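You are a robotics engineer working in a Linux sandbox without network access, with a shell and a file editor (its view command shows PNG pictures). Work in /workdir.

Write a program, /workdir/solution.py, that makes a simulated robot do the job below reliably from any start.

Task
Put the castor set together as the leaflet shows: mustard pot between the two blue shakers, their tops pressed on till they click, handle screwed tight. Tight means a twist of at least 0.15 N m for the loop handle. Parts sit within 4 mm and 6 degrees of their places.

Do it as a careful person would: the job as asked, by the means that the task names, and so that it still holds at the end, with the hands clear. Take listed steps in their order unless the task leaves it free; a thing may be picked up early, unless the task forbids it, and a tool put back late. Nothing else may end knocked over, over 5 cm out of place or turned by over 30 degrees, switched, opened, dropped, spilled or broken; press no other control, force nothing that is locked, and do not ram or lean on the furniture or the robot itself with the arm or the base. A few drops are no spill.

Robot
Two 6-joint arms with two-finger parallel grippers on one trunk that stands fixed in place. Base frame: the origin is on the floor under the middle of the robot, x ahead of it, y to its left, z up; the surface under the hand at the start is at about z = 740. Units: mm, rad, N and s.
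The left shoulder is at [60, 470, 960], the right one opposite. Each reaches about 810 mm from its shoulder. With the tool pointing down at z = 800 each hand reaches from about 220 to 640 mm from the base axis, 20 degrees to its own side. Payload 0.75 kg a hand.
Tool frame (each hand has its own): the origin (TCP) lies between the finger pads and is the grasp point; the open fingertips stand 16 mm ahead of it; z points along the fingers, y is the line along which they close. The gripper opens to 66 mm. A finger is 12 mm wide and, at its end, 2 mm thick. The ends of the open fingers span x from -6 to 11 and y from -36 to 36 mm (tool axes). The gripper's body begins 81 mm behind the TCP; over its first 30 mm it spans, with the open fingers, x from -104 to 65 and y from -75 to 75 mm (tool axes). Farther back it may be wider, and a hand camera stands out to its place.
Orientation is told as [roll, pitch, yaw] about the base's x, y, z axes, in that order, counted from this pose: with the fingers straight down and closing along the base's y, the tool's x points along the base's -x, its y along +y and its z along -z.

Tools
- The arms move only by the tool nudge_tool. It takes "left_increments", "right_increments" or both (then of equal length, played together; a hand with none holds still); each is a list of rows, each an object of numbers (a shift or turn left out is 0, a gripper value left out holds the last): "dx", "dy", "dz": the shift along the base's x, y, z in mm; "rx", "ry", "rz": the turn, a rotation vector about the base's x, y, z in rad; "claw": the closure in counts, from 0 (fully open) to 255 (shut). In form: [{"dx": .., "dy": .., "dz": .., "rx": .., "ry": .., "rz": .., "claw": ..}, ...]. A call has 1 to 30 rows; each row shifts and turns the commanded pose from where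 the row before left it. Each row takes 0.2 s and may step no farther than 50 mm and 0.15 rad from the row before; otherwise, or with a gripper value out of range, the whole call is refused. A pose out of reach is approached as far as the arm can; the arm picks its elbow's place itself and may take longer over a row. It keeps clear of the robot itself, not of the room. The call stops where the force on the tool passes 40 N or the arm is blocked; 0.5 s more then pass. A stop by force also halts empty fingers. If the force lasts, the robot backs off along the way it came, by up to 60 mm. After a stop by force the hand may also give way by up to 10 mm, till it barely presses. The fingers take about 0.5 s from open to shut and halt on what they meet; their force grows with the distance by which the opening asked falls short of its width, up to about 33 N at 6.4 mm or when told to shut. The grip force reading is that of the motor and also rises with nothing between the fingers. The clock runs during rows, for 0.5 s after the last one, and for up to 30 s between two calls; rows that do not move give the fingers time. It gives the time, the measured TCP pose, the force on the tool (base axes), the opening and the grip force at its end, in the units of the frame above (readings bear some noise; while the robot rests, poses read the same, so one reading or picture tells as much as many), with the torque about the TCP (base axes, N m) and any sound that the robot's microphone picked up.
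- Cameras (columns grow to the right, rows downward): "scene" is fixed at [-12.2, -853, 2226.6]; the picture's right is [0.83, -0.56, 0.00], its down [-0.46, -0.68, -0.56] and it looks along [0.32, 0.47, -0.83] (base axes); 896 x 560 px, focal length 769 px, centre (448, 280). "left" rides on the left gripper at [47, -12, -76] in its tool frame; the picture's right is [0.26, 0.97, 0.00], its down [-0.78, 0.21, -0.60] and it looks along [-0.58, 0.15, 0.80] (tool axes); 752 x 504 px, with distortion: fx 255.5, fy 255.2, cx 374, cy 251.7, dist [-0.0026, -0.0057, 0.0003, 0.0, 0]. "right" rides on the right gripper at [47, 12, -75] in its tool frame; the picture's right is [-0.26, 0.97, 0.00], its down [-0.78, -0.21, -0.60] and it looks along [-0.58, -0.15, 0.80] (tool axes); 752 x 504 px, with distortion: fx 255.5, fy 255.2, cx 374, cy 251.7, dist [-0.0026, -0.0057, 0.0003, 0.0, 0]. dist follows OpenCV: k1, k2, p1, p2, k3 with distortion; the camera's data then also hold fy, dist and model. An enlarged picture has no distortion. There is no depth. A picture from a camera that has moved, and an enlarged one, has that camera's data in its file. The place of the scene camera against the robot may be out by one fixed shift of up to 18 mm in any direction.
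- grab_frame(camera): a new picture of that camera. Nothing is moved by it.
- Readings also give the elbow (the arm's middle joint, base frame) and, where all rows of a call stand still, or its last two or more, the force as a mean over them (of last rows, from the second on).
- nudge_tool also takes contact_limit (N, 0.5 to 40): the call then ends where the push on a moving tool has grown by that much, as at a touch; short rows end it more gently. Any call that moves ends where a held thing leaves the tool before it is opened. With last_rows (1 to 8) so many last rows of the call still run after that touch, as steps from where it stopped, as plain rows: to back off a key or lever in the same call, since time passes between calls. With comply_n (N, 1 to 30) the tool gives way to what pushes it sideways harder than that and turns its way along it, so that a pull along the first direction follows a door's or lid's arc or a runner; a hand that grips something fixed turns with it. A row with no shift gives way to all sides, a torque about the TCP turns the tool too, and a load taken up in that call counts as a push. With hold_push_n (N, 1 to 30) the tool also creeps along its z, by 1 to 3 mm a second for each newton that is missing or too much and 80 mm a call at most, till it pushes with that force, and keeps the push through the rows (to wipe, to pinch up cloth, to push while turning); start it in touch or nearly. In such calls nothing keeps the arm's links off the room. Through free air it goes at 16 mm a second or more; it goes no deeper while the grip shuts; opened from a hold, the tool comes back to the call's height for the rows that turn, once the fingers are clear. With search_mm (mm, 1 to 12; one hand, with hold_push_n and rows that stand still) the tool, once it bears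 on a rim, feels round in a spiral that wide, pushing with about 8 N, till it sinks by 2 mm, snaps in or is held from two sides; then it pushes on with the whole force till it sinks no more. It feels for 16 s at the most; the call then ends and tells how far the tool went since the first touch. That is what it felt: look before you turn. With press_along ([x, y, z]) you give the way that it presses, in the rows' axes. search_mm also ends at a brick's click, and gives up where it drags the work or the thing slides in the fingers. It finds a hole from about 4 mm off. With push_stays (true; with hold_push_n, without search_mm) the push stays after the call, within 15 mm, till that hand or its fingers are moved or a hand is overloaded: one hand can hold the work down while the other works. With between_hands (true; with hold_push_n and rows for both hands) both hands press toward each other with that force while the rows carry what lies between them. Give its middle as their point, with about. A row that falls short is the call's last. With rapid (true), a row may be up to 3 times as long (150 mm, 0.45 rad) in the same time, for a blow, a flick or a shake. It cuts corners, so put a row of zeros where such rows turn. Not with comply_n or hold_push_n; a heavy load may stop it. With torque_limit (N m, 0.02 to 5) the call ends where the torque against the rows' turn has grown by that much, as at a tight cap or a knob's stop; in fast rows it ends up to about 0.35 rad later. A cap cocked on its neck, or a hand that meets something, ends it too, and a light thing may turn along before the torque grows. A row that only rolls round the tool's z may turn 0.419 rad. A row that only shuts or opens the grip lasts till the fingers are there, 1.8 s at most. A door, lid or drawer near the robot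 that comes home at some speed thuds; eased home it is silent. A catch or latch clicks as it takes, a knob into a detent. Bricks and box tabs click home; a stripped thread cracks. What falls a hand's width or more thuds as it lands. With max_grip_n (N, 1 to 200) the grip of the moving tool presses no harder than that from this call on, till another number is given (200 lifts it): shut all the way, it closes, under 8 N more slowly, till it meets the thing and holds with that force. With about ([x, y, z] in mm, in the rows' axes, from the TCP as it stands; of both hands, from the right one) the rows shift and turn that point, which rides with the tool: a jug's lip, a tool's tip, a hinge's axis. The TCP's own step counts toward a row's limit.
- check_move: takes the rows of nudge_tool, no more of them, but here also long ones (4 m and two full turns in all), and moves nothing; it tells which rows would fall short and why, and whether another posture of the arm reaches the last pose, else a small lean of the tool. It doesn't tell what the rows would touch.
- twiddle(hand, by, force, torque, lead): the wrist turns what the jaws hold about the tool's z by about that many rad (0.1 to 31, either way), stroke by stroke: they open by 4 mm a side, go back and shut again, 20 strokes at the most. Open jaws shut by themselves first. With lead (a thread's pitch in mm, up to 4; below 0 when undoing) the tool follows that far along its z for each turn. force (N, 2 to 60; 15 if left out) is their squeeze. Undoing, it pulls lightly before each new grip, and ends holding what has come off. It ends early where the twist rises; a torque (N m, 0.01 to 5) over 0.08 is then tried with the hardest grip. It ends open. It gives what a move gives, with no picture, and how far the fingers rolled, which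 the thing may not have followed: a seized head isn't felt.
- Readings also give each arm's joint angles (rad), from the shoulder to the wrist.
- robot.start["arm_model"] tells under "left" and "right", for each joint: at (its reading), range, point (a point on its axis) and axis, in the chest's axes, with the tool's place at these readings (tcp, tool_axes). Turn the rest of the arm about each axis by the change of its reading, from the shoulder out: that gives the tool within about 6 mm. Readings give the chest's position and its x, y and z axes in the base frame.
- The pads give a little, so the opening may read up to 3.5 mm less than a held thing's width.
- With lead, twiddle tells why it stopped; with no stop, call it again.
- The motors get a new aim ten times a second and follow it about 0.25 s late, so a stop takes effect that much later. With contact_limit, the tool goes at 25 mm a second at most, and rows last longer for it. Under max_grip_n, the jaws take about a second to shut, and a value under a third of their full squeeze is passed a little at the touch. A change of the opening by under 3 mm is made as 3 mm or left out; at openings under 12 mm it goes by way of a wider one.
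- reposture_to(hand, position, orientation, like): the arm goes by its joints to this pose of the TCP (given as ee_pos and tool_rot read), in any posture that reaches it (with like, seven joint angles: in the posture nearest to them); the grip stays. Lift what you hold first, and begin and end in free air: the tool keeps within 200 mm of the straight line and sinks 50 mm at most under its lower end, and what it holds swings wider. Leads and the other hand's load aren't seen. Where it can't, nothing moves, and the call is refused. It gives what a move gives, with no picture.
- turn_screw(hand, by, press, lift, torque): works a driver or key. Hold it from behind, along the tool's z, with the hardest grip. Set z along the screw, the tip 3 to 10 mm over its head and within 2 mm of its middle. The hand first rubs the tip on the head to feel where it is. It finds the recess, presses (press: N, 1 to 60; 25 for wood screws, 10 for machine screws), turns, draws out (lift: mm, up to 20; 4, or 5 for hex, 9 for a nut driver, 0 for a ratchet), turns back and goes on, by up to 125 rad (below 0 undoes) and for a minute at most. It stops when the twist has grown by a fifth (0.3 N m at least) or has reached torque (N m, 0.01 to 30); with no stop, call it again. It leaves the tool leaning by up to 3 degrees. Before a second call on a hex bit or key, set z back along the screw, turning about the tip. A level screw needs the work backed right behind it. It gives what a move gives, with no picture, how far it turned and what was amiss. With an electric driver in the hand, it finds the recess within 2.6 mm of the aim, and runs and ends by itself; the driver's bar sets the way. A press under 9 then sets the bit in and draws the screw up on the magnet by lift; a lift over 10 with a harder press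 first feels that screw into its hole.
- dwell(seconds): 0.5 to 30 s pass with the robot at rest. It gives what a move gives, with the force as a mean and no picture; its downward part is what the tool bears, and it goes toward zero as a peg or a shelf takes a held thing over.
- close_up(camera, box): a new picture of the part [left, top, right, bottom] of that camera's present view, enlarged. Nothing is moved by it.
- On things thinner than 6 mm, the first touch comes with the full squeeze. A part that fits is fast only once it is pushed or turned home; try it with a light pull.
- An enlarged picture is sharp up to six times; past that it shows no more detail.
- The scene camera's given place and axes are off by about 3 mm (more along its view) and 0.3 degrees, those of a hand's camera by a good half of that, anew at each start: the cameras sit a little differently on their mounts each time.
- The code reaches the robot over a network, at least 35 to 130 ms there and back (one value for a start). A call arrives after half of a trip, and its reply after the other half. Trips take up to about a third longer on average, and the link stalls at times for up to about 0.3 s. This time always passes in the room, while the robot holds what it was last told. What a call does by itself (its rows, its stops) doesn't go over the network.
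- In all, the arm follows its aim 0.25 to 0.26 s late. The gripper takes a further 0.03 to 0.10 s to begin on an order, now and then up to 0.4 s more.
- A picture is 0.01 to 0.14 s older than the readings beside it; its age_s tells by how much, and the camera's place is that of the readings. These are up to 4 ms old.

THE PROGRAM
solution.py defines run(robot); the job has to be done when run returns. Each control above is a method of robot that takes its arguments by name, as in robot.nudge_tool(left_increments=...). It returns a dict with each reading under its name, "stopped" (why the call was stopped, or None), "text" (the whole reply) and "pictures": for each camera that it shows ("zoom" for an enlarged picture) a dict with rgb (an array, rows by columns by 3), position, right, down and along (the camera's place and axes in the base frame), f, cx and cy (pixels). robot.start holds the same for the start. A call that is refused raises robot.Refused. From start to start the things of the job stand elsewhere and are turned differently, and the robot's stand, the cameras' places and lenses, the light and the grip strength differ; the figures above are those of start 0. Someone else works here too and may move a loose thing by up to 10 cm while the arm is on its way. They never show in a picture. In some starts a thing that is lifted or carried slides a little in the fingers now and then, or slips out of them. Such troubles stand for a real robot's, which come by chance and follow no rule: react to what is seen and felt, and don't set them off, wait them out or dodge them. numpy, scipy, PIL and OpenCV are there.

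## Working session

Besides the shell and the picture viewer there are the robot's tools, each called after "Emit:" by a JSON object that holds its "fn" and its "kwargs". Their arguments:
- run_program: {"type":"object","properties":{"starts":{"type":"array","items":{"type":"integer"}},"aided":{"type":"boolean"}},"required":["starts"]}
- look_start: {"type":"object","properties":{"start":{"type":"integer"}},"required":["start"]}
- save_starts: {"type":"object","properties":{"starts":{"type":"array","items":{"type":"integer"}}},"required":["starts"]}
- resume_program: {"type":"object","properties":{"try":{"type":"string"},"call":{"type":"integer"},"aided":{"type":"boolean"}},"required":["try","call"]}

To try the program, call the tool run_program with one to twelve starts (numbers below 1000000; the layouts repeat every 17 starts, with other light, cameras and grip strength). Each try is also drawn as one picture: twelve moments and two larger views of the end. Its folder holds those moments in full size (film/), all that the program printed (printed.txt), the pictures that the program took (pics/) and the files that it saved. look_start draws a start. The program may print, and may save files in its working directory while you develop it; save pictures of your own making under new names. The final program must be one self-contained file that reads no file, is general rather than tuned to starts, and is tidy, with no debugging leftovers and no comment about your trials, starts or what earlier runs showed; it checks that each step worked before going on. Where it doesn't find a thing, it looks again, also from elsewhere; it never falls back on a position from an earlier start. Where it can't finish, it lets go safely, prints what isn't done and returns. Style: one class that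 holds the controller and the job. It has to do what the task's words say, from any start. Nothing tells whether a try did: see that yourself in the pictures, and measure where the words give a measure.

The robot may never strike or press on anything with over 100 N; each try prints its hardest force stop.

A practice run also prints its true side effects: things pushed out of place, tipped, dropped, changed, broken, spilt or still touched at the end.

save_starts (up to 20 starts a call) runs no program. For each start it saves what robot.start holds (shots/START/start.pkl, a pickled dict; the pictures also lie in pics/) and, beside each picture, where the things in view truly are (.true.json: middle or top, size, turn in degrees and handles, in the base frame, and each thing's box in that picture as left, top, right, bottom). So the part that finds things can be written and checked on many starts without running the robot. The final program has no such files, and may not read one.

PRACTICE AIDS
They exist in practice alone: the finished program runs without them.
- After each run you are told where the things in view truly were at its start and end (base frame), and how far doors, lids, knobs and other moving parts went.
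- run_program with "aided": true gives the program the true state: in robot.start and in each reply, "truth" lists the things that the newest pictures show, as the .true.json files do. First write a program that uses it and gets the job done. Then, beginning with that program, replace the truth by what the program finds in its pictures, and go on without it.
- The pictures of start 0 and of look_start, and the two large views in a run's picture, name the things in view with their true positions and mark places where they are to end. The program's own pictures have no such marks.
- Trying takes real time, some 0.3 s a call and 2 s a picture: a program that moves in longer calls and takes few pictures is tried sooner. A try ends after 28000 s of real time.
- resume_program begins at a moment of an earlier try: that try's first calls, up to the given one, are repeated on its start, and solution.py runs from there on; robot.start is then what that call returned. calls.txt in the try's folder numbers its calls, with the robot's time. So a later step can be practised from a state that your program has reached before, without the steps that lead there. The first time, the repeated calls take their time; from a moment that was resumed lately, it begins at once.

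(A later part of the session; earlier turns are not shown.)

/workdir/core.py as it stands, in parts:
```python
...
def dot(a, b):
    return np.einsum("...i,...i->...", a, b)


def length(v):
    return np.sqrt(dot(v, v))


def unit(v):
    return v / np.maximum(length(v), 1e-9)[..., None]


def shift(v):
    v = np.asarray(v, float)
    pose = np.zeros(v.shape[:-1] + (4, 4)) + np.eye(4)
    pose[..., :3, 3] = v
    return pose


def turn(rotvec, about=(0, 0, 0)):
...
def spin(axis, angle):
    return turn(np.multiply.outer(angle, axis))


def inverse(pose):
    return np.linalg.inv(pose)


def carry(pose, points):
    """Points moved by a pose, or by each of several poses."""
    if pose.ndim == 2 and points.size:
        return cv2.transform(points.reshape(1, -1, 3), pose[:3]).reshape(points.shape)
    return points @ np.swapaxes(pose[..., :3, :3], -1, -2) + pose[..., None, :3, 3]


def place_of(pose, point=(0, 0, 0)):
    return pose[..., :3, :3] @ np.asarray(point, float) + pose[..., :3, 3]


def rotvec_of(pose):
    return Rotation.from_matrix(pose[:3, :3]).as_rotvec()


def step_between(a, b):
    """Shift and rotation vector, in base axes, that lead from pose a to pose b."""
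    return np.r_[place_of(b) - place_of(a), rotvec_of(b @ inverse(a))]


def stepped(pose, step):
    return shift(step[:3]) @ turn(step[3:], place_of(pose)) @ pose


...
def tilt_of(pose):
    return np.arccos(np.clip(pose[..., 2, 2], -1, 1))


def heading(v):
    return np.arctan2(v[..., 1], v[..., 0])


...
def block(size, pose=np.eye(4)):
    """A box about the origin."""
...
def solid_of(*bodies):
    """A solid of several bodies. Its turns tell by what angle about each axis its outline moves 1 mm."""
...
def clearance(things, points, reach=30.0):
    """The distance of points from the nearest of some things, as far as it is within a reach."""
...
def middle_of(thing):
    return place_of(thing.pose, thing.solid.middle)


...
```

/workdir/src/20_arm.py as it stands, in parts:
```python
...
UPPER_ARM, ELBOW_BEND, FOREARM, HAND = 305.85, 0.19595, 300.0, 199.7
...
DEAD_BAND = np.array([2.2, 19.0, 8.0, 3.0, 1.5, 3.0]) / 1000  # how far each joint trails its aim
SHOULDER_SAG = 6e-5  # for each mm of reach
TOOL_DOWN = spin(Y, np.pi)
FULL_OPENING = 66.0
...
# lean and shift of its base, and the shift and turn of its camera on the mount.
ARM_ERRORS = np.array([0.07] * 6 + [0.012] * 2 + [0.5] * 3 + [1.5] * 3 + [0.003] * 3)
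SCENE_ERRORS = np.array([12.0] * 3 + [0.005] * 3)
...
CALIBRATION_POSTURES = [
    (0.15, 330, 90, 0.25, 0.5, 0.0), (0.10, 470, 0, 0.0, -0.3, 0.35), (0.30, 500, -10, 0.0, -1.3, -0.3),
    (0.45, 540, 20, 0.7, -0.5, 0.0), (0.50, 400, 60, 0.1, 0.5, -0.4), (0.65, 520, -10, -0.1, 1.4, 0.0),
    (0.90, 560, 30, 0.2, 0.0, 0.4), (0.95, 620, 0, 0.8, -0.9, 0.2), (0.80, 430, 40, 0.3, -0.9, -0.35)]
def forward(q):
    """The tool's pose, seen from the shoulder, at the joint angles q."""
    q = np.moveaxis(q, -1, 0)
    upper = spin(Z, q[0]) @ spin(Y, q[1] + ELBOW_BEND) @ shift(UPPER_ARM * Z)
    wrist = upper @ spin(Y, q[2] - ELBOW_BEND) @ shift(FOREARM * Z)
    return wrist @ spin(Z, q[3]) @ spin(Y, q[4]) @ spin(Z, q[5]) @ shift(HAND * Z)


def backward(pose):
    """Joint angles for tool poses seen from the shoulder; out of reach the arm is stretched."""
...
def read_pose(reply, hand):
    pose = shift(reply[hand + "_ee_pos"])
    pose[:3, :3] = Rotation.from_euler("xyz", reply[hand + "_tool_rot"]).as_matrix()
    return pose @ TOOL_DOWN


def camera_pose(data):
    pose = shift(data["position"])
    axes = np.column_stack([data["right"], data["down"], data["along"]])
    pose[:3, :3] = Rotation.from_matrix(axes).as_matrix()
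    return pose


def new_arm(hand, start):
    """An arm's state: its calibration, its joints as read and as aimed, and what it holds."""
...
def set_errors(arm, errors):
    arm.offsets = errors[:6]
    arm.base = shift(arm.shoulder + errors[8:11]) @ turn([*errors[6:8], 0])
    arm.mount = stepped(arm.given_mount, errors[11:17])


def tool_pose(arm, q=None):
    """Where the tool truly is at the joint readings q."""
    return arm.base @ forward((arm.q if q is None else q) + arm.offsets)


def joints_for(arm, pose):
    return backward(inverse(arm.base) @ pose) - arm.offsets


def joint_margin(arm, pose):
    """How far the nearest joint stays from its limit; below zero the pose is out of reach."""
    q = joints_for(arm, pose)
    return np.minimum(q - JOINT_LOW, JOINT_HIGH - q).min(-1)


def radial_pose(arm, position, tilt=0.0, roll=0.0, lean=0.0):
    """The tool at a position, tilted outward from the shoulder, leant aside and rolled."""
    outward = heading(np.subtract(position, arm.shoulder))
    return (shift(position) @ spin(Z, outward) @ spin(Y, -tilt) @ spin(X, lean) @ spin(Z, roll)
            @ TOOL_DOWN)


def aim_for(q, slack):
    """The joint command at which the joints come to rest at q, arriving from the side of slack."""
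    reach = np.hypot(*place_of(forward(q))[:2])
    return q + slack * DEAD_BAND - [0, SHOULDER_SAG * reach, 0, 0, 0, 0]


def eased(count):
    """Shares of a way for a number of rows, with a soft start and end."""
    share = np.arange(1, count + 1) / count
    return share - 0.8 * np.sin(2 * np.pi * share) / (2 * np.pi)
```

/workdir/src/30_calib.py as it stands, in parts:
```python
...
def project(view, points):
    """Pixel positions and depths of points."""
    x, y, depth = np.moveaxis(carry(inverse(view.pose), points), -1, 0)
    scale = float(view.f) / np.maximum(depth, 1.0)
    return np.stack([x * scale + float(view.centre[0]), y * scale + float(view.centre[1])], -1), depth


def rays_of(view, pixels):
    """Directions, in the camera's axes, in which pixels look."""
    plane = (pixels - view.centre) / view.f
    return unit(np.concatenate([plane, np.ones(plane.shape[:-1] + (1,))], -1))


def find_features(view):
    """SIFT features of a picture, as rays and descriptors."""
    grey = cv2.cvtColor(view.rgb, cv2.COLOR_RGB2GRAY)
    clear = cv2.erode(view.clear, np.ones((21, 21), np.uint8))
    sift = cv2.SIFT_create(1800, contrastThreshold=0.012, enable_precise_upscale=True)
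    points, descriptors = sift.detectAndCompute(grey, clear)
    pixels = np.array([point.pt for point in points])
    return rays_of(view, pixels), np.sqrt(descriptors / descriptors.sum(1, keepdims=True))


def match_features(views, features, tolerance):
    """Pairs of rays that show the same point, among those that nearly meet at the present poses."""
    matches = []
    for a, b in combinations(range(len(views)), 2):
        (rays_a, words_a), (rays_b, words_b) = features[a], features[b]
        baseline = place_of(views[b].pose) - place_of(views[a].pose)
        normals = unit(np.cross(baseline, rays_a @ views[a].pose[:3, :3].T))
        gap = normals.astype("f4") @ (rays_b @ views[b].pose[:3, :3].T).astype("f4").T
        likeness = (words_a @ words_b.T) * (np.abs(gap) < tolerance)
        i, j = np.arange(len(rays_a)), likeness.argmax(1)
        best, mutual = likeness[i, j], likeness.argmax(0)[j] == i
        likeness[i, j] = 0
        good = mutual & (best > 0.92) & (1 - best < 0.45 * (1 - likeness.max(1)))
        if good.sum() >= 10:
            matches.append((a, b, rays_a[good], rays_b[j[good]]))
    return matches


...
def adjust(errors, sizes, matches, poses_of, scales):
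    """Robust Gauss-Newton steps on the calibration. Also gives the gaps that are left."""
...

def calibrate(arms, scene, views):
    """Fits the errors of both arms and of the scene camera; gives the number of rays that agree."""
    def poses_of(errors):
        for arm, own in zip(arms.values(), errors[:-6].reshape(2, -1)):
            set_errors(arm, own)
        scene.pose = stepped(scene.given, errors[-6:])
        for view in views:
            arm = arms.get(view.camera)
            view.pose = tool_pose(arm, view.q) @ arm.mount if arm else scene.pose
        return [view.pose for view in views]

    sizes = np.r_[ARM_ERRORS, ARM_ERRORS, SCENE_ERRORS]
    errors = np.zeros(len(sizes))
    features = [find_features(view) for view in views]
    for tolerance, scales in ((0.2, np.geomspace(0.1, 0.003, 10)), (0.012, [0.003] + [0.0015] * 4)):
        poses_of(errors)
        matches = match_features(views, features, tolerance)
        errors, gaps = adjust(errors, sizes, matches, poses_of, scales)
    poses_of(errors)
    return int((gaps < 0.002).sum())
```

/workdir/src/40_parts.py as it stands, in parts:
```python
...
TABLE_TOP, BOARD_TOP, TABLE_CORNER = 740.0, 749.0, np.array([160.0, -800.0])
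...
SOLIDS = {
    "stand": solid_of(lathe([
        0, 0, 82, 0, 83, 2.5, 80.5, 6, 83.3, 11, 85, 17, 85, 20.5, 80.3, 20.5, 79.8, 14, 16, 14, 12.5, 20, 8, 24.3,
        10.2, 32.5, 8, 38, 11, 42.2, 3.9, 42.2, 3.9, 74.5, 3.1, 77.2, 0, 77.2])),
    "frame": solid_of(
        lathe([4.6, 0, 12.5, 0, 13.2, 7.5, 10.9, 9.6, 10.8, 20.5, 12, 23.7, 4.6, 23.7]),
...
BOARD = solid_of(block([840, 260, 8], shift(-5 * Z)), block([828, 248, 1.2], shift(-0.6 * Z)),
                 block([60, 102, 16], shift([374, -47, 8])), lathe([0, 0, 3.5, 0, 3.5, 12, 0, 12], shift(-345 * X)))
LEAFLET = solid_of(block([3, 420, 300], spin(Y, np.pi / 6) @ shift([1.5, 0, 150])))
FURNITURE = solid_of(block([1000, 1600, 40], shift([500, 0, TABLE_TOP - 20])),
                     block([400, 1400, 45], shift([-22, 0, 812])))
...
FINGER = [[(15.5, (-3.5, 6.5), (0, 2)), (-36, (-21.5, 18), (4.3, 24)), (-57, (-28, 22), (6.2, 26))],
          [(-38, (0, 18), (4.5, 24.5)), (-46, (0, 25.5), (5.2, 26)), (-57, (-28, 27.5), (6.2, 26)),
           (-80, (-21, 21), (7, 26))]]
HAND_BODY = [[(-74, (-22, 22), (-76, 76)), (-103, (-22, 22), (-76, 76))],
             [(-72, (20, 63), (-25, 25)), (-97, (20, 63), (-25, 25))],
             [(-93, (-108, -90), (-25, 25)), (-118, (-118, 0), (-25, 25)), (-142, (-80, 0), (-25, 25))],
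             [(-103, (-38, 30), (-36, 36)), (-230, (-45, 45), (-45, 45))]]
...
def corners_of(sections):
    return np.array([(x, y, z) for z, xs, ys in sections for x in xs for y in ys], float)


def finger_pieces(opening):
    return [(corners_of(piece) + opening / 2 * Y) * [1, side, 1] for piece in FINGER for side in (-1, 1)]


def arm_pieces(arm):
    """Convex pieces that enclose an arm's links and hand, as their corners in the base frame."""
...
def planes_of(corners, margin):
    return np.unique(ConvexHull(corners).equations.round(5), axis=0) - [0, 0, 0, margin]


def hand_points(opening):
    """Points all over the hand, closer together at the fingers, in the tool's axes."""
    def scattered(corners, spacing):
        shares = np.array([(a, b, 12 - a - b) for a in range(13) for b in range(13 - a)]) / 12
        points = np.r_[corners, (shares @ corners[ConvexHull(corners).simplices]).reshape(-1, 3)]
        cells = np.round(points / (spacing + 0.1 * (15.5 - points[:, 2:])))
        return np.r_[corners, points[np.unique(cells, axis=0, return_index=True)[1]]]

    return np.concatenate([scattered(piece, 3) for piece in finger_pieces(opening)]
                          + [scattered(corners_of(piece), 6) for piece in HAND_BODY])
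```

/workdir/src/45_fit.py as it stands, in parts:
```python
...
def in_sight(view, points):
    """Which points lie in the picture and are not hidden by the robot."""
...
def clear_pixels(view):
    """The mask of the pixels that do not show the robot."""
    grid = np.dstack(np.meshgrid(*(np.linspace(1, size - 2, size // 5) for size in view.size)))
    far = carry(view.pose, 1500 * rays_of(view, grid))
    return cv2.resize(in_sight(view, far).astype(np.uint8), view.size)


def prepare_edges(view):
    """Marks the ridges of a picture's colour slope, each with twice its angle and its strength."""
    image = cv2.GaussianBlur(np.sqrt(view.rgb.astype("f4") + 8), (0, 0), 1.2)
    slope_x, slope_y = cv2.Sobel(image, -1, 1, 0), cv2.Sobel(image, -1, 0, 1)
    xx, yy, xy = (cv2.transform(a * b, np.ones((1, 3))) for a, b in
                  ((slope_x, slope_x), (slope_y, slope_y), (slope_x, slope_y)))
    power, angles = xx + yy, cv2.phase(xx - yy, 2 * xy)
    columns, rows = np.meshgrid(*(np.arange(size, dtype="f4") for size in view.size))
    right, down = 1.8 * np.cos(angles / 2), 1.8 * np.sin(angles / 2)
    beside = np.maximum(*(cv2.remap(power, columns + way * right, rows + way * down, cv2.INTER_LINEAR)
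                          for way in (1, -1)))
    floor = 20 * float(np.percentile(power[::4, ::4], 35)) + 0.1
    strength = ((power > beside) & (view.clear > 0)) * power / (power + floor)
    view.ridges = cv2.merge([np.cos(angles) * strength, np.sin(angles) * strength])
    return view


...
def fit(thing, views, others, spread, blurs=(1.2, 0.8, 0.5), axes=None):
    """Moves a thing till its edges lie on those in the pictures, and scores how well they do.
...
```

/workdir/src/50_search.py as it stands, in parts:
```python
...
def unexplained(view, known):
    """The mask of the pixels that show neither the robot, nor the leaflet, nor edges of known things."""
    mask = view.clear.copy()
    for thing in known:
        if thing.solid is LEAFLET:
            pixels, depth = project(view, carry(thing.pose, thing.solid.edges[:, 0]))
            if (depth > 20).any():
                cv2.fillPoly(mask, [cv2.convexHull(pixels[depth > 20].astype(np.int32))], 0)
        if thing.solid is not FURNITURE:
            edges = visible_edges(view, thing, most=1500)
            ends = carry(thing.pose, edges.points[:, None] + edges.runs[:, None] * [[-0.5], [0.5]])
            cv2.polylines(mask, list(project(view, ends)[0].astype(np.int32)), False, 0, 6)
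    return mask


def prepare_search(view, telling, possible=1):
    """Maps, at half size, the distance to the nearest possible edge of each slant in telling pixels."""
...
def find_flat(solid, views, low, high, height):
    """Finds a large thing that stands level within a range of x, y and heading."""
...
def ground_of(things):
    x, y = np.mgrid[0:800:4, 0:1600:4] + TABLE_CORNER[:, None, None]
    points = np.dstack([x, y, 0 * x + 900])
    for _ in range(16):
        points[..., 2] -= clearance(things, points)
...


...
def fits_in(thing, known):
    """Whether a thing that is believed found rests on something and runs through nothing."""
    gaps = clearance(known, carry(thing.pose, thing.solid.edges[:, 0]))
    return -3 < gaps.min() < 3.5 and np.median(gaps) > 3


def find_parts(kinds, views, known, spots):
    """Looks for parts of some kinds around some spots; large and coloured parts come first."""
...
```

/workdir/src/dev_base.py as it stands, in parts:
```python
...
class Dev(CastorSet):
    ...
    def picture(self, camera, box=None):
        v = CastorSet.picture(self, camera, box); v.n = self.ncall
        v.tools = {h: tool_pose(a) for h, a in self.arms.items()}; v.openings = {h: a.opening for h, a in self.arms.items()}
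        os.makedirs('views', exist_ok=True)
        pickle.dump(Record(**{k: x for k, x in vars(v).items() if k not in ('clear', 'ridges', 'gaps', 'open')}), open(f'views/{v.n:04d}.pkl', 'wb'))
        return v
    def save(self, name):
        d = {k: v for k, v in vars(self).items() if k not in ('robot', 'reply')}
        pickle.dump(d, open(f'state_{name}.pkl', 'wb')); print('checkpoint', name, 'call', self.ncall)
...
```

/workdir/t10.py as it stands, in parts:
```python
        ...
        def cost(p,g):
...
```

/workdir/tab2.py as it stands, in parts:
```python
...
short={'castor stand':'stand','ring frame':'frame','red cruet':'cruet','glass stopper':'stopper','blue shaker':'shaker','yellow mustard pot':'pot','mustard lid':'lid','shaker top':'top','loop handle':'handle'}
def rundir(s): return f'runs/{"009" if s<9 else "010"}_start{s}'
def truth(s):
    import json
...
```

```bash
cd /workdir
python3 - <<'E'
s=open('src/20_arm.py').read()
s=s.replace("[0.012] * 2 + [0.5] * 3","[0.012] * 2 + [4.0] * 3")
s=s.replace('''    arm.offsets = errors[:6]
''','''    arm.errors, arm.offsets = errors, errors[:6]
''')
s=s.replace('''def aim_for(''','''def jacobian(arm, point):
    """How a point of the tool moves (mm) for each radian of each joint."""
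    places = place_of(tool_pose(arm, arm.q + 0.001 * np.eye(7, 6)), point)
    return (places[:6] - places[6]).T / 0.001


def aim_for(''')
s=s.replace("SHOULDER_SAG = ","STIFFNESS = np.array([43.0, 265, 227, 10, 37, 10]) * 1000  # N mm for each radian\nSHOULDER_SAG = ")
open('src/20_arm.py','w').write(s)

s=open('src/30_calib.py').read()
s=s.replace('''    sift = cv2.SIFT_create(1800, contrastThreshold=0.012, enable_precise_upscale=True)
    points, descriptors = sift.detectAndCompute(grey, clear)
    pixels = np.array([point.pt for point in points])
    return rays_of(view, pixels), np.sqrt(descriptors / descriptors.sum(1, keepdims=True))
''','''    sift = cv2.SIFT_create(1500, contrastThreshold=0.012, enable_precise_upscale=True)
    points, descriptors = sift.detectAndCompute(grey, clear)
    if len(points) < 10:
        return None
    pixels = np.array([point.pt for point in points])
    return rays_of(view, pixels), np.sqrt(descriptors / descriptors.sum(1, keepdims=True))
''')
s=s.replace('''def match_features(views, features, tolerance):''','''def match_features(views, tolerance):''')
s=s.replace('''        (rays_a, words_a), (rays_b, words_b) = features[a], features[b]
        baseline = place_of(views[b].pose) - place_of(views[a].pose)
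''','''        baseline = place_of(views[b].pose) - place_of(views[a].pose)
        if length(baseline) < 10 or not (views[a].features and views[b].features):
            continue
        (rays_a, words_a), (rays_b, words_b) = views[a].features, views[b].features
''')
a=s.index('def calibrate')
s=s[:a]+'''def calibrate(arms, scene, views, tolerance):
    """Fits the errors of both arms and of the scene camera; gives the number of rays that agree.

    The tolerance is the angle by which the pictures may disagree so far.
    """
    def poses_of(errors):
        for arm, own in zip(arms.values(), errors[:-6].reshape(2, -1)):
            set_errors(arm, own)
        scene.errors, scene.pose = errors[-6:], stepped(scene.given, errors[-6:])
        for camera, arm in arms.items():
            own = [view for view in views if view.camera == camera]
            for view, pose in zip(own, tool_pose(arm, np.array([view.q for view in own])) @ arm.mount):
                view.pose = pose
        return [view.pose if view.camera in arms else scene.pose for view in views]

    for view in views:
        view.features = view.features or find_features(view)
    errors = np.concatenate([item.errors for item in (*arms.values(), scene)])
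    scales = np.r_[np.geomspace(tolerance / 3, 0.0012, 10 if tolerance > 0.05 else 3), 0.001]
    errors, gaps = adjust(errors, np.r_[ARM_ERRORS, ARM_ERRORS, SCENE_ERRORS],
                          match_features(views, tolerance), poses_of, scales)
    for view, pose in zip(views, poses_of(errors)):
        view.pose = pose
    return int((gaps < 0.002).sum())

'''
open('src/30_calib.py','w').write(s)

s=open('src/45_fit.py').read()
s=s.replace("strength = ((power > beside) & (view.clear > 0)) * power","strength = (power > beside) * power")
open('src/45_fit.py','w').write(s)

s=open('src/50_search.py').read()
s=s.replace("        if thing.solid is LEAFLET:","        if thing.solid is LEAFLET or thing.solid.radius < 75:").replace("carry(thing.pose, thing.solid.edges[:, 0]))\n            if","carry(thing.pose, thing.solid.edges[:, 0]))\n            if")
s=s.replace('"""The mask of the pixels that show neither the robot, nor the leaflet, nor edges of known things."""','"""The mask of the pixels that show neither the robot nor known things; of flat ones the edges count."""')
s=s.replace('''    return -3 < gaps.min() < 3.5 and np.median(gaps) > 3''','''    inside = min(clearance([thing], carry(other.pose, other.solid.edges[:, 0])).min() for other in known)
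    return -3 < gaps.min() < 3.5 and np.median(gaps) > 3 and inside > -3''')
open('src/50_search.py','w').write(s)

s=open('src/40_parts.py').read()
a=s.index('def hand_points')
s=s[:a]+'''def scattered(sections, spacing):
    """Points all over a piece of the gripper, closer together towards the fingertips."""
    corners = corners_of(sections)
    shares = np.array([(a, b, 12 - a - b) for a in range(13) for b in range(13 - a)]) / 12
    points = (shares @ corners[ConvexHull(corners).simplices]).reshape(-1, 3)
    cells = np.round(points / (spacing + 0.1 * (15.5 - points[:, 2:])))
    return np.r_[corners, points[np.unique(cells, axis=0, return_index=True)[1]]]


FINGER_POINTS = np.concatenate([scattered(piece, 3) for piece in FINGER])
BODY_POINTS = np.concatenate([scattered(piece, 6) for piece in HAND_BODY])
HAND_SOLID = solid_of(block([44, 118, 95], shift(-32 * Z)), block([185, 155, 70], shift([-27, 0, -107])),
                      block([100, 100, 400], shift(-300 * Z)))
FOREARM_SOLID = solid_of(block([100, 100, FOREARM + 50], shift(FOREARM / 2 * Z)))


def hand_points(opening):
    finger = FINGER_POINTS + opening / 2 * Y
    return np.r_[finger, finger * [1, -1, 1], BODY_POINTS]


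def obstacles_of(arm):
    """An arm's hand and forearm, as things to keep clear of."""
    q = arm.q + arm.offsets
    elbow = arm.base @ spin(Z, q[0]) @ spin(Y, q[1] + ELBOW_BEND) @ shift(UPPER_ARM * Z)
    return [Record(solid=HAND_SOLID, pose=tool_pose(arm)),
            Record(solid=FOREARM_SOLID, pose=elbow @ spin(Y, q[2] - ELBOW_BEND))]

'''
s=s.replace("block([100, 100, 400], shift(-300 * Z))","block([100, 100, 130], shift(-190 * Z))")
open('src/40_parts.py','w').write(s)
E
cat > src/55_plan.py <<'E'

# ---------------------------------------------------------------- planning grasps and ways

PAD = np.array([1.5, 0.0, 8.0])  # the point between the fingers at which parts are held
AZIMUTHS = np.radians(np.arange(0, 360, 15))
PITCHES = np.radians([0, 10, 20, 30, 40, 50, 60, 75, 90, 110, 130, 150])
EDGE_ON = np.radians([90, 270])

# Where a part can be gripped: the height on its axis, its width there and from which sides.
GRIPS = {"stand": [(55, 8, AZIMUTHS)], "frame": [(18, 23, AZIMUTHS)], "cruet": [(50, 39, AZIMUTHS)],
         "shaker": [(50, 39, AZIMUTHS)], "pot": [(51, 39, AZIMUTHS)], "stopper": [(30, 18, AZIMUTHS)],
         "top": [(11, 30, AZIMUTHS)], "lid": [(27, 14, AZIMUTHS)],
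         "handle": [(90.5, 46, EDGE_ON), (33, 9, AZIMUTHS)]}


def grasps(height, pitch, azimuths):
    """Poses of the tool in a part's axes; at no pitch it comes down along the part's axis."""
    return shift(height * Z) @ spin(Z, azimuths) @ spin(Y, pitch) @ TOOL_DOWN @ shift(-PAD)


def pose_costs(arm, poses, opening, things, room, rises):
    """How awkward it is to work at tool poses, coming along the tool and lifting by some rises."""
    ways = np.array([poses] + [poses @ shift(-back * Z) for back in (15, 35)] + [shift(rise * Z) @ poses for rise in rises])
    margins = joint_margin(arm, ways).min(0)
    costs = np.where((margins > 0.02) & (poses[:, 2, 2] < 0.1), 0.0, np.inf)
    good = np.isfinite(costs)
    if good.any():
        points = carry(ways[:, good], hand_points(opening))
        loose = np.where(np.arange(points.shape[2]) < 2 * len(FINGER_POINTS), 0, 6)
        gaps = (np.minimum(clearance(things, points, 15), clearance(room, points, 15) + 3) - loose).min((0, 2))
        costs[good] = np.where(gaps > 2, np.square(np.maximum(7 - gaps, 0) / 4), np.inf)
    return (costs + 0.6 * (1 + poses[:, 2, 2]) + 6 * poses[:, 2, 1] ** 2
            + 8 * np.maximum(0.3 - margins, 0) ** 2)


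def plan_move(arms, part, places, things, room, most_pitch):
    """The cheapest way to take a part and put it at one of some places, each a pose, rise and cost."""
    best = Record(cost=np.inf)
    for arm, (height, width, azimuths) in product(arms, GRIPS[part.kind]):
        for pitch in np.unique(np.r_[PITCHES, -PITCHES][np.abs(np.r_[PITCHES, PITCHES]) <= most_pitch]):
            own = grasps(height, pitch, azimuths)
            picks = part.pose @ own
            inside = clearance([part], carry(picks, hand_points(width + 10)), 5).min(1) < 1
            costs = pose_costs(arm, picks, width + 12, things, room, [25]) + np.where(inside, np.inf, 0)
            for place, rise, extra in places if costs.min() < best.cost else ():
                if costs.min() + extra < best.cost:
                    puts = place @ grasps(height, pitch, AZIMUTHS)
                    total = costs.min() + extra + pose_costs(arm, puts, width + 8, things, room, [rise / 2, rise])
                    if total.min() < best.cost:
                        best = Record(cost=total.min(), arm=arm, part=part, grasp=own[costs.argmin()], width=width,
                                      place=place, put=puts[total.argmin()], pitch=pitch)
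    return best


def way_is_clear(arm, corners, points, things):
    """Whether points on the tool keep their distance along straight joint moves through some corners."""
    path = np.concatenate([np.linspace(a, b, int(np.abs(b - a) @ [30, 30, 25, 10, 12, 6]) + 2)
                           for a, b in zip(corners, corners[1:])])
    poses = tool_pose(arm, path)
    gaps = clearance(things, carry(poses, points), 25).min(1)
    from_ends = [gaps[end] - 1.5 + 0.2 * length(place_of(poses) - place_of(poses[end])) for end in (0, -1)]
    return (gaps >= np.minimum(22, np.minimum(*from_ends))).all()


def find_way(arm, goal, things):
    """Joint readings that lead an arm and its load to a goal, lifted on the way as far as needed."""
    points = hand_points(arm.opening)
    if arm.held:
        points = np.r_[points, carry(arm.grip, arm.held.solid.edges[::len(arm.held.solid.edges) // 300 + 1, 0])]
    lifts = sorted(product((0, 0.1, 0.2, 0.35, 0.55), repeat=2), key=sum)
    for first, second in lifts:
        corners = [arm.q] + [q - [0, lift, 0, 0, 0, 0] for q, lift in ((arm.q, first), (goal, second)) if lift] + [goal]
        if way_is_clear(arm, corners, points, things):
            return corners[1:]
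    return None

E
cat > src/60_motion.py <<'E'

class CastorSet:
    """The controller of the two arms, and the job. A step that fails raises RuntimeError."""

    def __init__(self, robot):
        self.robot, self.reply = robot, robot.start
        self.arms = {hand: new_arm(hand, robot.start) for hand in ("left", "right")}
        pictures = robot.start["pictures"]
        given = camera_pose(pictures["scene"])
        self.scene = Record(given=given, pose=given, errors=np.zeros(6))
        self.lenses = {name: dict(f=data["f"], centre=np.array([data["cx"], data["cy"]]) - 0.5,
                                  size=np.array(data["rgb"].shape[1::-1]), clear=None)
                       for name, data in pictures.items()}
        self.room, self.parts, self.ground = [], [], None
        self.chance = np.random.default_rng(0)

    def other(self, arm):
        return next(other for other in self.arms.values() if other is not arm)

    def things(self, *left_out):
        """The room and the parts that are neither held nor left out."""
        left_out += tuple(arm.held for arm in self.arms.values())
        return self.room + [part for part in self.parts if not any(part is out for out in left_out)]

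    # ------------------------------------------------------------ moving

    def call(self, name, **arguments):
        """Calls a control and takes over its readings."""
        reply = getattr(self.robot, name)(**arguments)
        for hand, arm in self.arms.items():
            if hand + "_ee_pos" in reply:
                arm.q = backward(shift(-arm.shoulder) @ read_pose(reply, hand))
                arm.opening = reply[hand + "_width"]
                self.reply = reply
            if arm.held:
                arm.held.pose = tool_pose(arm) @ arm.grip
        return reply

    def command(self, arm, aims, **options):
        """Sends rows that take the joints' aim through some values."""
        steps = []
        for aim in aims:
            step = step_between(forward(arm.aim), forward(aim))
            count = int(max(length(step[:3]) / 49, length(step[3:]) / 0.148)) + 1
            steps += [step / count] * count
            arm.aim = aim
        rows = [dict(zip(("dx", "dy", "dz", "rx", "ry", "rz"), step.tolist())) for step in steps]
        arm.parked = False
        for first in range(0, len(rows), 30):
            reply = self.call("nudge_tool", **{arm.hand + "_increments": rows[first:first + 30]}, **options)
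            if reply["stopped"]:
                arm.slack = np.zeros(6)
                arm.aim = aim_for(arm.q, arm.slack)
                raise RuntimeError(f"the {arm.hand} arm was stopped: {reply['stopped']}")

    def drive(self, arm, path, gain=1.0, touching=False):
        """Runs through joint readings, leading each joint by what friction holds it back."""
        aims, here, driven = [arm.aim], arm.q, np.zeros(6, bool)
        for q in path:
            moving = np.abs(q - here) > 0.001
            arm.slack = np.where(moving, np.sign(q - here), arm.slack)
            here, driven = np.where(moving, q, here), driven | moving
            aims.append(aims[-1] + gain * moving * (aim_for(here, arm.slack) - aims[-1]))
        self.command(arm, aims[1:])
        if not touching:
            arm.aim = np.where(driven, aim_for(arm.q, arm.slack), arm.aim)

    def swing(self, arm, corners, pace=1.3):
        """Goes through free air by straight moves of the joints."""
        path = []
        for start, goal in zip([arm.q] + corners, corners):
            poses = tool_pose(arm, np.linspace(start, goal, 9))
            way = sum(length(step_between(a, b).reshape(2, 3)) for a, b in zip(poses, poses[1:]))
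            path += [start + share * (goal - start) for share in eased(int(max(way / [32, 0.1]) / pace) + 2)]
        self.drive(arm, path)

    def travel(self, arm, pose):
        """Goes to a pose round all that is known, parking the other arm if that is in the way."""
        other, goal = self.other(arm), joints_for(arm, pose)
        if joint_margin(arm, pose) < 0:
            raise RuntimeError(f"a pose is out of the {arm.hand} arm's reach")
        near = clearance(obstacles_of(other), carry(pose, hand_points(arm.opening))).min() < 25
        corners = None if near else find_way(arm, goal, self.things() + obstacles_of(other))
        if corners is None and not (other.parked or other.held):
            self.park(other)
            corners = find_way(arm, goal, self.things() + obstacles_of(other))
        if corners is None:
            raise RuntimeError(f"there is no clear way for the {arm.hand} arm")
        self.swing(arm, corners, 0.9 if arm.held else 1.3)

    def park(self, arm):
        if not arm.parked:
            goal = joints_for(arm, radial_pose(arm, arm.shoulder + [240, 40 * arm.side, 60]))
            corners = find_way(arm, goal, self.things() + obstacles_of(self.other(arm)))
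            self.swing(arm, corners or [arm.q - [0, 0.35, 0, 0, 0, 0], goal])
            arm.parked = True

    def slide(self, arm, pose, stride=10.0, touching=False):
        """Goes to a pose along a straight line."""
        start = tool_pose(arm)
        step = step_between(start, pose)
        count = int(max(length(step[:3]) / stride, length(step[3:]) / 0.06)) + 1
        self.drive(arm, [joints_for(arm, stepped(start, share * step)) for share in eased(count)], touching=touching)

    def settle(self, arm, pose, point=PAD, tolerance=0.6, tries=7):
        """Brings a point of the tool exactly to its place, using as few joints as will do."""
        def miss(q):
            now = tool_pose(arm, q)
            offset = place_of(pose, point) - place_of(now, point)
            return np.r_[offset * [1, 1, 0.35], rotvec_of(pose @ inverse(now)) * [35, 35, 15]]

        for attempt in range(tries):
            error = miss(arm.q)
            if length(error) < tolerance:
                break
            slopes = np.column_stack([(error - miss(arm.q + 0.001 * e)) / 0.001 for e in np.eye(6)])
            options = []
            for used in np.array(list(product([0, 1], repeat=6))[1:]):
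                change = np.linalg.lstsq(slopes * used, error, rcond=0.01)[0]
                scatter = slopes * used * (0.0007 + 0.1 * DEAD_BAND)
                options.append((((error - slopes @ change) ** 2).sum() + (scatter ** 2).sum(), change))
            change = min(options, key=lambda option: option[0])[1]
            change = np.where(np.abs(change) > 0.0003, change + np.sign(change) * 0.0007, 0)
            self.drive(arm, [arm.q + change], gain=1.0 if attempt < 2 else 0.8)
        return length(miss(arm.q))

    def push(self, arm, force, point):
        """Aims the joints so that a point of the tool, where it is, presses down with a force."""
        lead = force * -jacobian(arm, point)[2] / STIFFNESS
        arm.slack = np.sign(lead) * (np.abs(lead) > 0.1 * DEAD_BAND)
        aim = aim_for(arm.q, arm.slack) + lead
        count = int(np.abs(aim - arm.aim).max() / 0.008) + 1
        self.command(arm, list(np.linspace(arm.aim, aim, count + 1)[1:]))

    def set_jaws(self, arm, opening, force=200):
        """Opens the fingers to a width, or with none shuts them with a force."""
        claw = int(np.clip(round(255 * (1 - opening / FULL_OPENING)), 0, 255))
        self.call("nudge_tool", **{arm.hand + "_increments": [{"claw": claw}, {"dz": 0.0}]}, max_grip_n=force)

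E
cat > src/65_look.py <<'E'
    # ------------------------------------------------------------ taking pictures

    def picture(self, camera, box=None):
        """A picture of a camera, or of a part of its view, with the camera's true pose."""
        box = [0, 0, *self.lenses[camera]["size"]] if box is None else box
        data = self.call("close_up", camera=camera, box=[int(v) for v in box])["pictures"]["zoom"]
        view = Record(camera=camera, rgb=np.ascontiguousarray(data["rgb"]), f=data["f"], features=None,
                      centre=np.array([data["cx"], data["cy"]]) - 0.5, pose=self.scene.pose, clear=None)
        if camera in self.arms:
            arm = self.arms[camera]
            view.q = backward(shift(-arm.shoulder) @ camera_pose(data) @ inverse(arm.given_mount))
            view.pose = tool_pose(arm, view.q) @ arm.mount
        view.size, view.blockers = np.array(view.rgb.shape[1::-1]), self.blockers(camera)
        view.clear = clear_pixels(view)
        return prepare_edges(view)

    def blockers(self, camera):
        """The planes of those pieces of the robot that can be in a camera's way."""
        own = self.arms.get(camera)
        pieces = [planes_of(piece, 2) for arm in self.arms.values() if arm is not own for piece in arm_pieces(arm)]
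        if own:
            pieces += [planes_of(carry(tool_pose(own), piece), 0.8) for piece in finger_pieces(own.opening)]
        return pieces

    def lens(self, camera):
        """A camera's whole view as it is now, without a picture."""
        arm = self.arms.get(camera)
        return Record(pose=tool_pose(arm) @ arm.mount if arm else self.scene.pose,
                      blockers=self.blockers(camera), **self.lenses[camera])

    def tiles(self, camera, spots, grain):
        """Enlarged pictures, of about grain mm a pixel, of those spots that a camera sees now."""
        lens, views = self.lens(camera), []
        pixels, depth = project(lens, spots[in_sight(lens, spots)])
        while len(pixels):
            windows = np.clip(np.outer(lens.f * grain / depth, lens.size), lens.size / 6, lens.size)
            inside = (np.abs(pixels - pixels[:, None]) < 0.43 * windows[:, None]).all(-1)
            best = np.argmax(inside @ (1 / inside.sum(0)))
            if views and inside[best].sum() < 5:
                break
            middle = (pixels[inside[best]].min(0) + pixels[inside[best]].max(0)) / 2
            corner = np.clip(middle - windows[best] / 2, 0, lens.size - windows[best])
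            views.append(self.picture(camera, [*corner, *(corner + windows[best])]))
            pixels, depth = pixels[~inside[best]], depth[~inside[best]]
        return views

    def open_to(self, eye, spots, ignored):
        """Which spots no known thing hides from an eye."""
        sight = spots[:, None] + unit(eye - spots)[:, None] * np.arange(4, 160, 6.0)[:, None]
        return clearance(self.things(*ignored), sight, 0).min(1) > -0.5

    def glance(self, spots, ignored=(), cameras=("left", "right", "scene")):
        """One picture of some spots from each camera that sees a good part of them as it stands."""
        views = []
        for camera in cameras:
            lens = self.lens(camera)
            seen = in_sight(lens, spots) & self.open_to(place_of(lens.pose), spots, ignored)
            pixels, depth = project(lens, spots[seen])
            if seen.mean() > 0.25 and depth.mean() / lens.f / 6 < 0.6:
                share = np.clip(max((np.ptp(pixels, axis=0) + 16 * lens.f / depth.min()) / lens.size),
                                max(0.17 * lens.f / depth.mean(), 1 / 6), 1)
                corner = np.clip((pixels.min(0) + pixels.max(0) - share * lens.size) / 2, 0, (1 - share) * lens.size)
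                views.append(self.picture(camera, [*corner, *(corner + share * lens.size)]))
        return views

    def viewpoints(self, arm, spots, grain, ignored, count):
        """Free poses of a hand, each with the directions from which its camera sees some spots."""
        other, chance = self.other(arm), self.chance
        targets = spots[chance.integers(len(spots), size=2000)] + chance.normal(size=(2000, 3)) * [30, 30, 0]
        aims = turn(chance.normal(size=(2000, 3)) * [0.45, 0.45, 0]) @ spin(Z, chance.uniform(-3, 3, 2000)) @ TOOL_DOWN
        backs = chance.uniform([-180, -60, -900 * grain], [-30, 60, -330 * grain], (2000, 3))
        poses = shift(targets) @ aims @ shift(backs * [-1, 1, 1])
        poses = poses[(joint_margin(arm, poses) > 0.1) & (poses[:, 2, 3] > (870 if self.parts else 930))][:2 * count]
        obstacles = self.things() + (obstacles_of(other) if other.held else [])
        poses = poses[clearance(obstacles, carry(poses, hand_points(arm.opening)[::3]), 36).min(1) > 35][:count]
        fingers = [planes_of(carry(inverse(arm.mount), piece), 2) for piece in finger_pieces(arm.opening)]
        lens = Record(pose=np.eye(4), blockers=fingers, **self.lenses[arm.hand])
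        beyond = Record(blockers=[planes_of(piece, 2) for piece in arm_pieces(other) if other.held], **self.lenses[arm.hand])
        options = []
        for pose in poses:
            beyond.pose = pose @ arm.mount
            local, eye = carry(inverse(beyond.pose), spots), place_of(beyond.pose)
            seen = in_sight(lens, local) & in_sight(beyond, spots) & (length(local) < 1250 * grain)
            seen[seen] = self.open_to(eye, spots[seen], ignored)
            options.append((arm, pose, unit(eye - spots) * seen[:, None]))
        return options

    def look_around(self, spots, wanted, views, ignored=(), grain=0.45, tiled=True):
        """Adds pictures of the free hands to some views till spots have been seen from several sides."""
        views, options = list(views), None
        while True:
            covered = {}
            for view in views:
                eye = tuple(place_of(view.pose).round())
                covered[eye] = covered.get(eye, False) | in_sight(view, spots)
            sights = [unit(eye - spots) * (seen & self.open_to(eye, spots, ignored))[:, None]
                      for eye, seen in covered.items()]
            need = np.clip(wanted - sum(dot(sight, sight) for sight in sights) + np.zeros(len(spots)), 0, 2)
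            if need.mean() < 0.05:
                return views
            if options is None:
                options = [option for arm in self.arms.values() if not arm.held
                           for option in self.viewpoints(arm, spots, grain, ignored, 150 if tiled else 80)]
            gains = [0.0]
            for arm, pose, sight in options:
                nearest = np.max([dot(sight, other) for other in sights] + [0 * need], 0)
                novelty = np.clip(np.arccos(nearest.clip(0, 1)) / (0.4 if tiled else 0.9), 0, 1)
                effort = np.abs(joints_for(arm, pose) - arm.q).max() + 2 * arm.parked
                gains.append(np.mean(need * length(sight) * novelty) / (1 + 0.1 * effort))
            if max(gains) < (0.05 if tiled else 0.2):
                return views
            arm, pose, sight = options.pop(np.argmax(gains) - 1)
            if find_way(arm, joints_for(arm, pose), self.things() + (obstacles_of(self.other(arm)) if self.other(arm).held else [])):
                self.travel(arm, pose)
                views += (self.tiles(arm.hand, spots[need * length(sight) > 0.01], grain) if tiled
                          else self.glance(spots, ignored, [arm.hand]))

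    # ------------------------------------------------------------ finding things

    def calibration_views(self):
        """Shows each hand camera the room from nine postures."""
        for arm in self.arms.values():
            self.park(arm)
        views = [self.picture("scene")]
        for arm in self.arms.values():
            for inward, radius, height, tilt, roll, lean in CALIBRATION_POSTURES:
                bearing = -arm.side * inward
                position = arm.shoulder + [radius * np.cos(bearing), radius * np.sin(bearing), height]
                self.swing(arm, [joints_for(arm, radial_pose(arm, position, tilt, arm.side * roll, arm.side * lean))])
                views.append(self.picture(arm.hand))
            self.park(arm)
        return views

    def find_room(self, views):
        """Finds the board and the leaflet."""
        for view in views:
            prepare_search(view, view.clear)
        self.room = [find_flat(BOARD, views, (430, -250, -1.85), (640, 250, -1.3), BOARD_TOP),
                     find_flat(LEAFLET, views, (600, -350, -0.4), (850, 350, 0.4), BOARD_TOP - 1),
                     Record(solid=FURNITURE, pose=np.eye(4))]

    def level(self, views):
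        """Turns and lifts the calibration so that the board lies level at its height."""
        board, leaflet = (fit(thing, views, [], [3, 3, 3, 0.01, 0.004, 0.004], (2, 1.2, 0.8, 0.5))
                          for thing in self.room[:2])
        level = shift([*place_of(board.pose)[:2], BOARD_TOP]) @ spin(Z, heading(board.pose[:3, 0])) @ inverse(board.pose)
        for item in [board, leaflet, self.scene] + views:
            item.pose = level @ item.pose
        for arm in self.arms.values():
            arm.base = level @ arm.base
        for view in views:
            view.blockers = [planes @ inverse(level) for planes in view.blockers]
        self.ground = ground_of(self.room)

    def spots_near_board(self, spacing, margin):
        x, y = np.mgrid[-420 - margin:421 + margin:spacing, -130 - margin:131 + margin:spacing]
        return carry(self.room[0].pose, np.dstack([x, y, 0.0 * x]).reshape(-1, 3))

E
cat src/dev_base.py | sed -n 1,3p; sed -i "s/if k not in ('clear', 'ridges', 'gaps', 'open')/if k not in ('clear', 'ridges', 'gaps', 'open', 'features', 'dots')/" src/dev_base.py
python3 - <<'E'
s=open('/workdir/src/dev_base.py').read()
a=s.index("    def save"); 
s=s[:a]+'''    def save(self, name, path=None):
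        d = {k: v for k, v in vars(self).items() if k not in ('robot', 'reply')}
        class P(pickle.Pickler):
            def persistent_id(_, o): return next((k for k, v in ALL.items() if v is o), None)
        P(open(path or f'state_{name}.pkl', 'wb')).dump(d); print('checkpoint', name, 'call', self.ncall, file=open('calls.log', 'a'))
    @classmethod
    def load(cls, robot, path):
        class U(pickle.Unpickler):
            def persistent_load(_, k): return ALL[k]
        s = cls.__new__(cls); vars(s).update(U(open(path, 'rb')).load()); s.robot = robot; s.reply = getattr(robot, 'start', None); return s
    def find_truth(self, name): return [t for t in self.truth if name in t['name']]
    def log(self, *a): print('   #', *a, file=open('calls.log', 'a'))
ALL = dict(SOLIDS, BOARD=BOARD, LEAFLET=LEAFLET, FURNITURE=FURNITURE)
'''
open('/workdir/src/dev_base.py','w').write(s)
E
./build.sh
cat > det.py <<'E'
from viz import *
from tab2 import rundir,truth,short
import sys
def view_of(run,n):
    v=pickle.load(open(f'{run}/views/{n:04d}.pkl','rb')); v.clear=None; v.features=None; v.clear=clear_pixels(v); return prepare_edges(v)
def true_list(s):
    A,B=truth(s); return [(short[t['name']],np.array(t['centre']),t['tilt']) for t in A if t['name'] in short]
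def near(T,t):
    m=middle_of(t); k,c,tl=min(T,key=lambda x:np.linalg.norm(x[1]-m)); return k,np.linalg.norm(c-m),tl
KINDS='stand frame cruet cruet shaker shaker pot stopper stopper top top lid handle'.split()
def load(s):
    d=Dev.load(None,f'st/det{s}.pkl'); V=[view_of(rundir(s),n) for n in d.sur]
    for v,p in zip(V,d.view_poses): v.pose=p
    return d,V
if __name__=='__main__':
  os.makedirs('st',exist_ok=True)
  for s in map(int,sys.argv[1:]):
    t0=time.time(); d=Dev.load(None,rundir(s)+'/state_sur.pkl'); T=true_list(s)
    d.lenses={k:dict(vars(v),clear=None) for k,v in d.lenses.items()}; d.parts=[]; d.scene.errors=np.zeros(6); del d.level,d.board,d.leaflet,d.truth
    for a in d.arms.values(): set_errors(a,np.zeros(17))
    K=[view_of(rundir(s),n) for n in d.cal]; V=[view_of(rundir(s),n) for n in d.sur]
    calibrate(d.arms,d.scene,K,.2); calibrate(d.arms,d.scene,K,.012); d.find_room(K)
    for v in V: a=d.arms.get(v.camera); v.pose=tool_pose(a,v.q)@a.mount if a else d.scene.pose
    n=calibrate(d.arms,d.scene,K+V,.008); t1=time.time()-t0
    old={v.n:pickle.load(open(f'{rundir(s)}/views/{v.n:04d}.pkl','rb')).pose for v in V}
    for v in V: v.blockers=[p@old[v.n]@inverse(v.pose) for p in v.blockers]
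    d.level(V)
    F=d.parts=find_parts(KINDS,V,d.room,d.spots_near_board(5,145)); d.view_poses=[v.pose for v in V]
    d.save('',f'st/det{s}.pkl')
    off=np.median([middle_of(t)-min(T,key=lambda x:np.linalg.norm(x[1]-middle_of(t)))[1] for t in F],0)
    T=[(k,c+off,tl) for k,c,tl in T]; out=[]
    for t in F:
        k,e,tl=near(T,t); bad=k!=t.kind or (e>{'frame':15,'handle':6}.get(k,2.5)) or abs(tl-np.degrees(tilt_of(t.pose)))>2.5
        out.append('%s%.0f'%(t.kind[:3],100*t.score)+(' [BAD %s %.0f t%d/%d]'%(k,e,np.degrees(tilt_of(t.pose)),tl) if bad else ''))
    print(s,'n',len(F),n,'%d/%ds'%(t1,time.time()-t0),'B%.0f L%.0f'%(100*d.room[0].score,100*d.room[1].score),off.round(),*out,flush=True)
E
export OMP_NUM_THREADS=1 OPENBLAS_NUM_THREADS=1; (python3 det.py 0 2 4 6 8 10 12 14 16 > o1.txt 2>&1 & python3 det.py 1 3 5 7 9 11 13 15 > o2.txt 2>&1; wait); cat o1.txt o2.txt
```

```text
import pickle, os, sys, time
np.set_printoptions(precision=2, suppress=True, linewidth=200)
class Dev(CastorSet):
0 n 13 2848 23/62s B68 L76 [-5.  0.  1.] sta57 fra62 cru67 cru51 sha56 sha58 pot64 han31 top52 top52 sto44 sto34 lid37
2 n 13 2950 22/50s B59 L64 [-3.  1.  1.] sta47 fra55 cru58 cru49 sha57 sha51 pot60 han35 top48 top42 sto41 sto40 lid39
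4 n 13 3706 20/45s B58 L81 [-2.  1.  1.] sta59 fra59 cru66 cru53 sha57 sha60 pot69 han45 top53 top52 sto52 sto50 lid49
6 n 13 3789 24/47s B68 L71 [ 5. -2.  1.] sta52 fra55 cru59 cru51 sha59 sha57 pot70 han41 top52 top50 lid49 sto42 sto39
8 n 13 3855 20/43s B62 L73 [-1. -3.  0.] sta57 fra57 cru66 cru59 sha62 sha58 pot73 han35 top50 lid49 top47 sto47 sto39
10 n 13 3080 17/40s B69 L76 [-2.  3.  0.] sta60 fra55 cru66 cru56 sha60 sha59 pot72 han36 top52 lid50 top46 sto45 sto43
12 n 13 4894 20/42s B68 L71 [-0. -2. -0.] sta50 fra53 cru65 cru49 sha53 sha54 pot57 han44 top45 sto44 top43 lid41 [BAD lid 3 t0/0] sto34
14 n 13 5480 19/41s B73 L72 [ 4. -3.  0.] sta52 fra54 cru65 cru62 sha57 sha55 pot72 han44 lid48 top44 top44 sto41 sto39
16 n 13 4924 23/48s B66 L83 [5. 2. 0.] sta58 fra54 cru68 cru61 sha63 sha59 pot67 han29 [BAD handle 5 t91/95] lid56 top47 sto45 top43 sto41
1 n 13 3614 25/60s B62 L81 [-0. -2.  0.] sta55 fra58 cru71 cru61 sha59 sha55 pot69 han45 lid49 top47 top45 sto39 sto37
3 n 13 5847 25/59s B68 L82 [1. 1. 0.] sta53 fra53 cru64 cru63 sha58 sha58 pot69 han39 lid54 sto48 sto44 top39 top37
5 n 13 6737 26/57s B73 L79 [0. 3. 1.] sta56 fra53 cru60 cru54 sha57 sha53 pot65 han42 top46 top43 lid40 sto39 sto35
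7 n 13 3036 19/41s B56 L71 [ 0. -1.  1.] sta57 fra54 cru63 cru57 sha60 sha59 pot64 han29 lid50 top50 top48 sto44 sto39
9 n 13 5814 16/42s B70 L77 [-3.  0.  1.] sta59 fra64 cru68 cru66 sha63 sha61 pot77 han44 sto55 sto51 top49 top49 lid41
11 n 13 3065 16/42s B60 L74 [ 1. -2.  0.] sta49 fra53 cru65 cru46 [BAD cruet 3 t56/54] sha57 sha52 pot68 han27 top51 top51 sto45 sto41 lid30 [BAD lid 1 t37/31]
13 n 13 5228 20/52s B67 L72 [1. 2. 0.] sta55 fra49 cru61 cru49 sha51 sha47 pot59 han37 lid46 top45 top40 sto36 sto32
15 n 13 4939 19/47s B69 L82 [ 4. -0.  0.] sta56 fra59 cru68 cru59 sha59 sha56 pot69 han38 lid49 sto48 top47 top46 sto44
```

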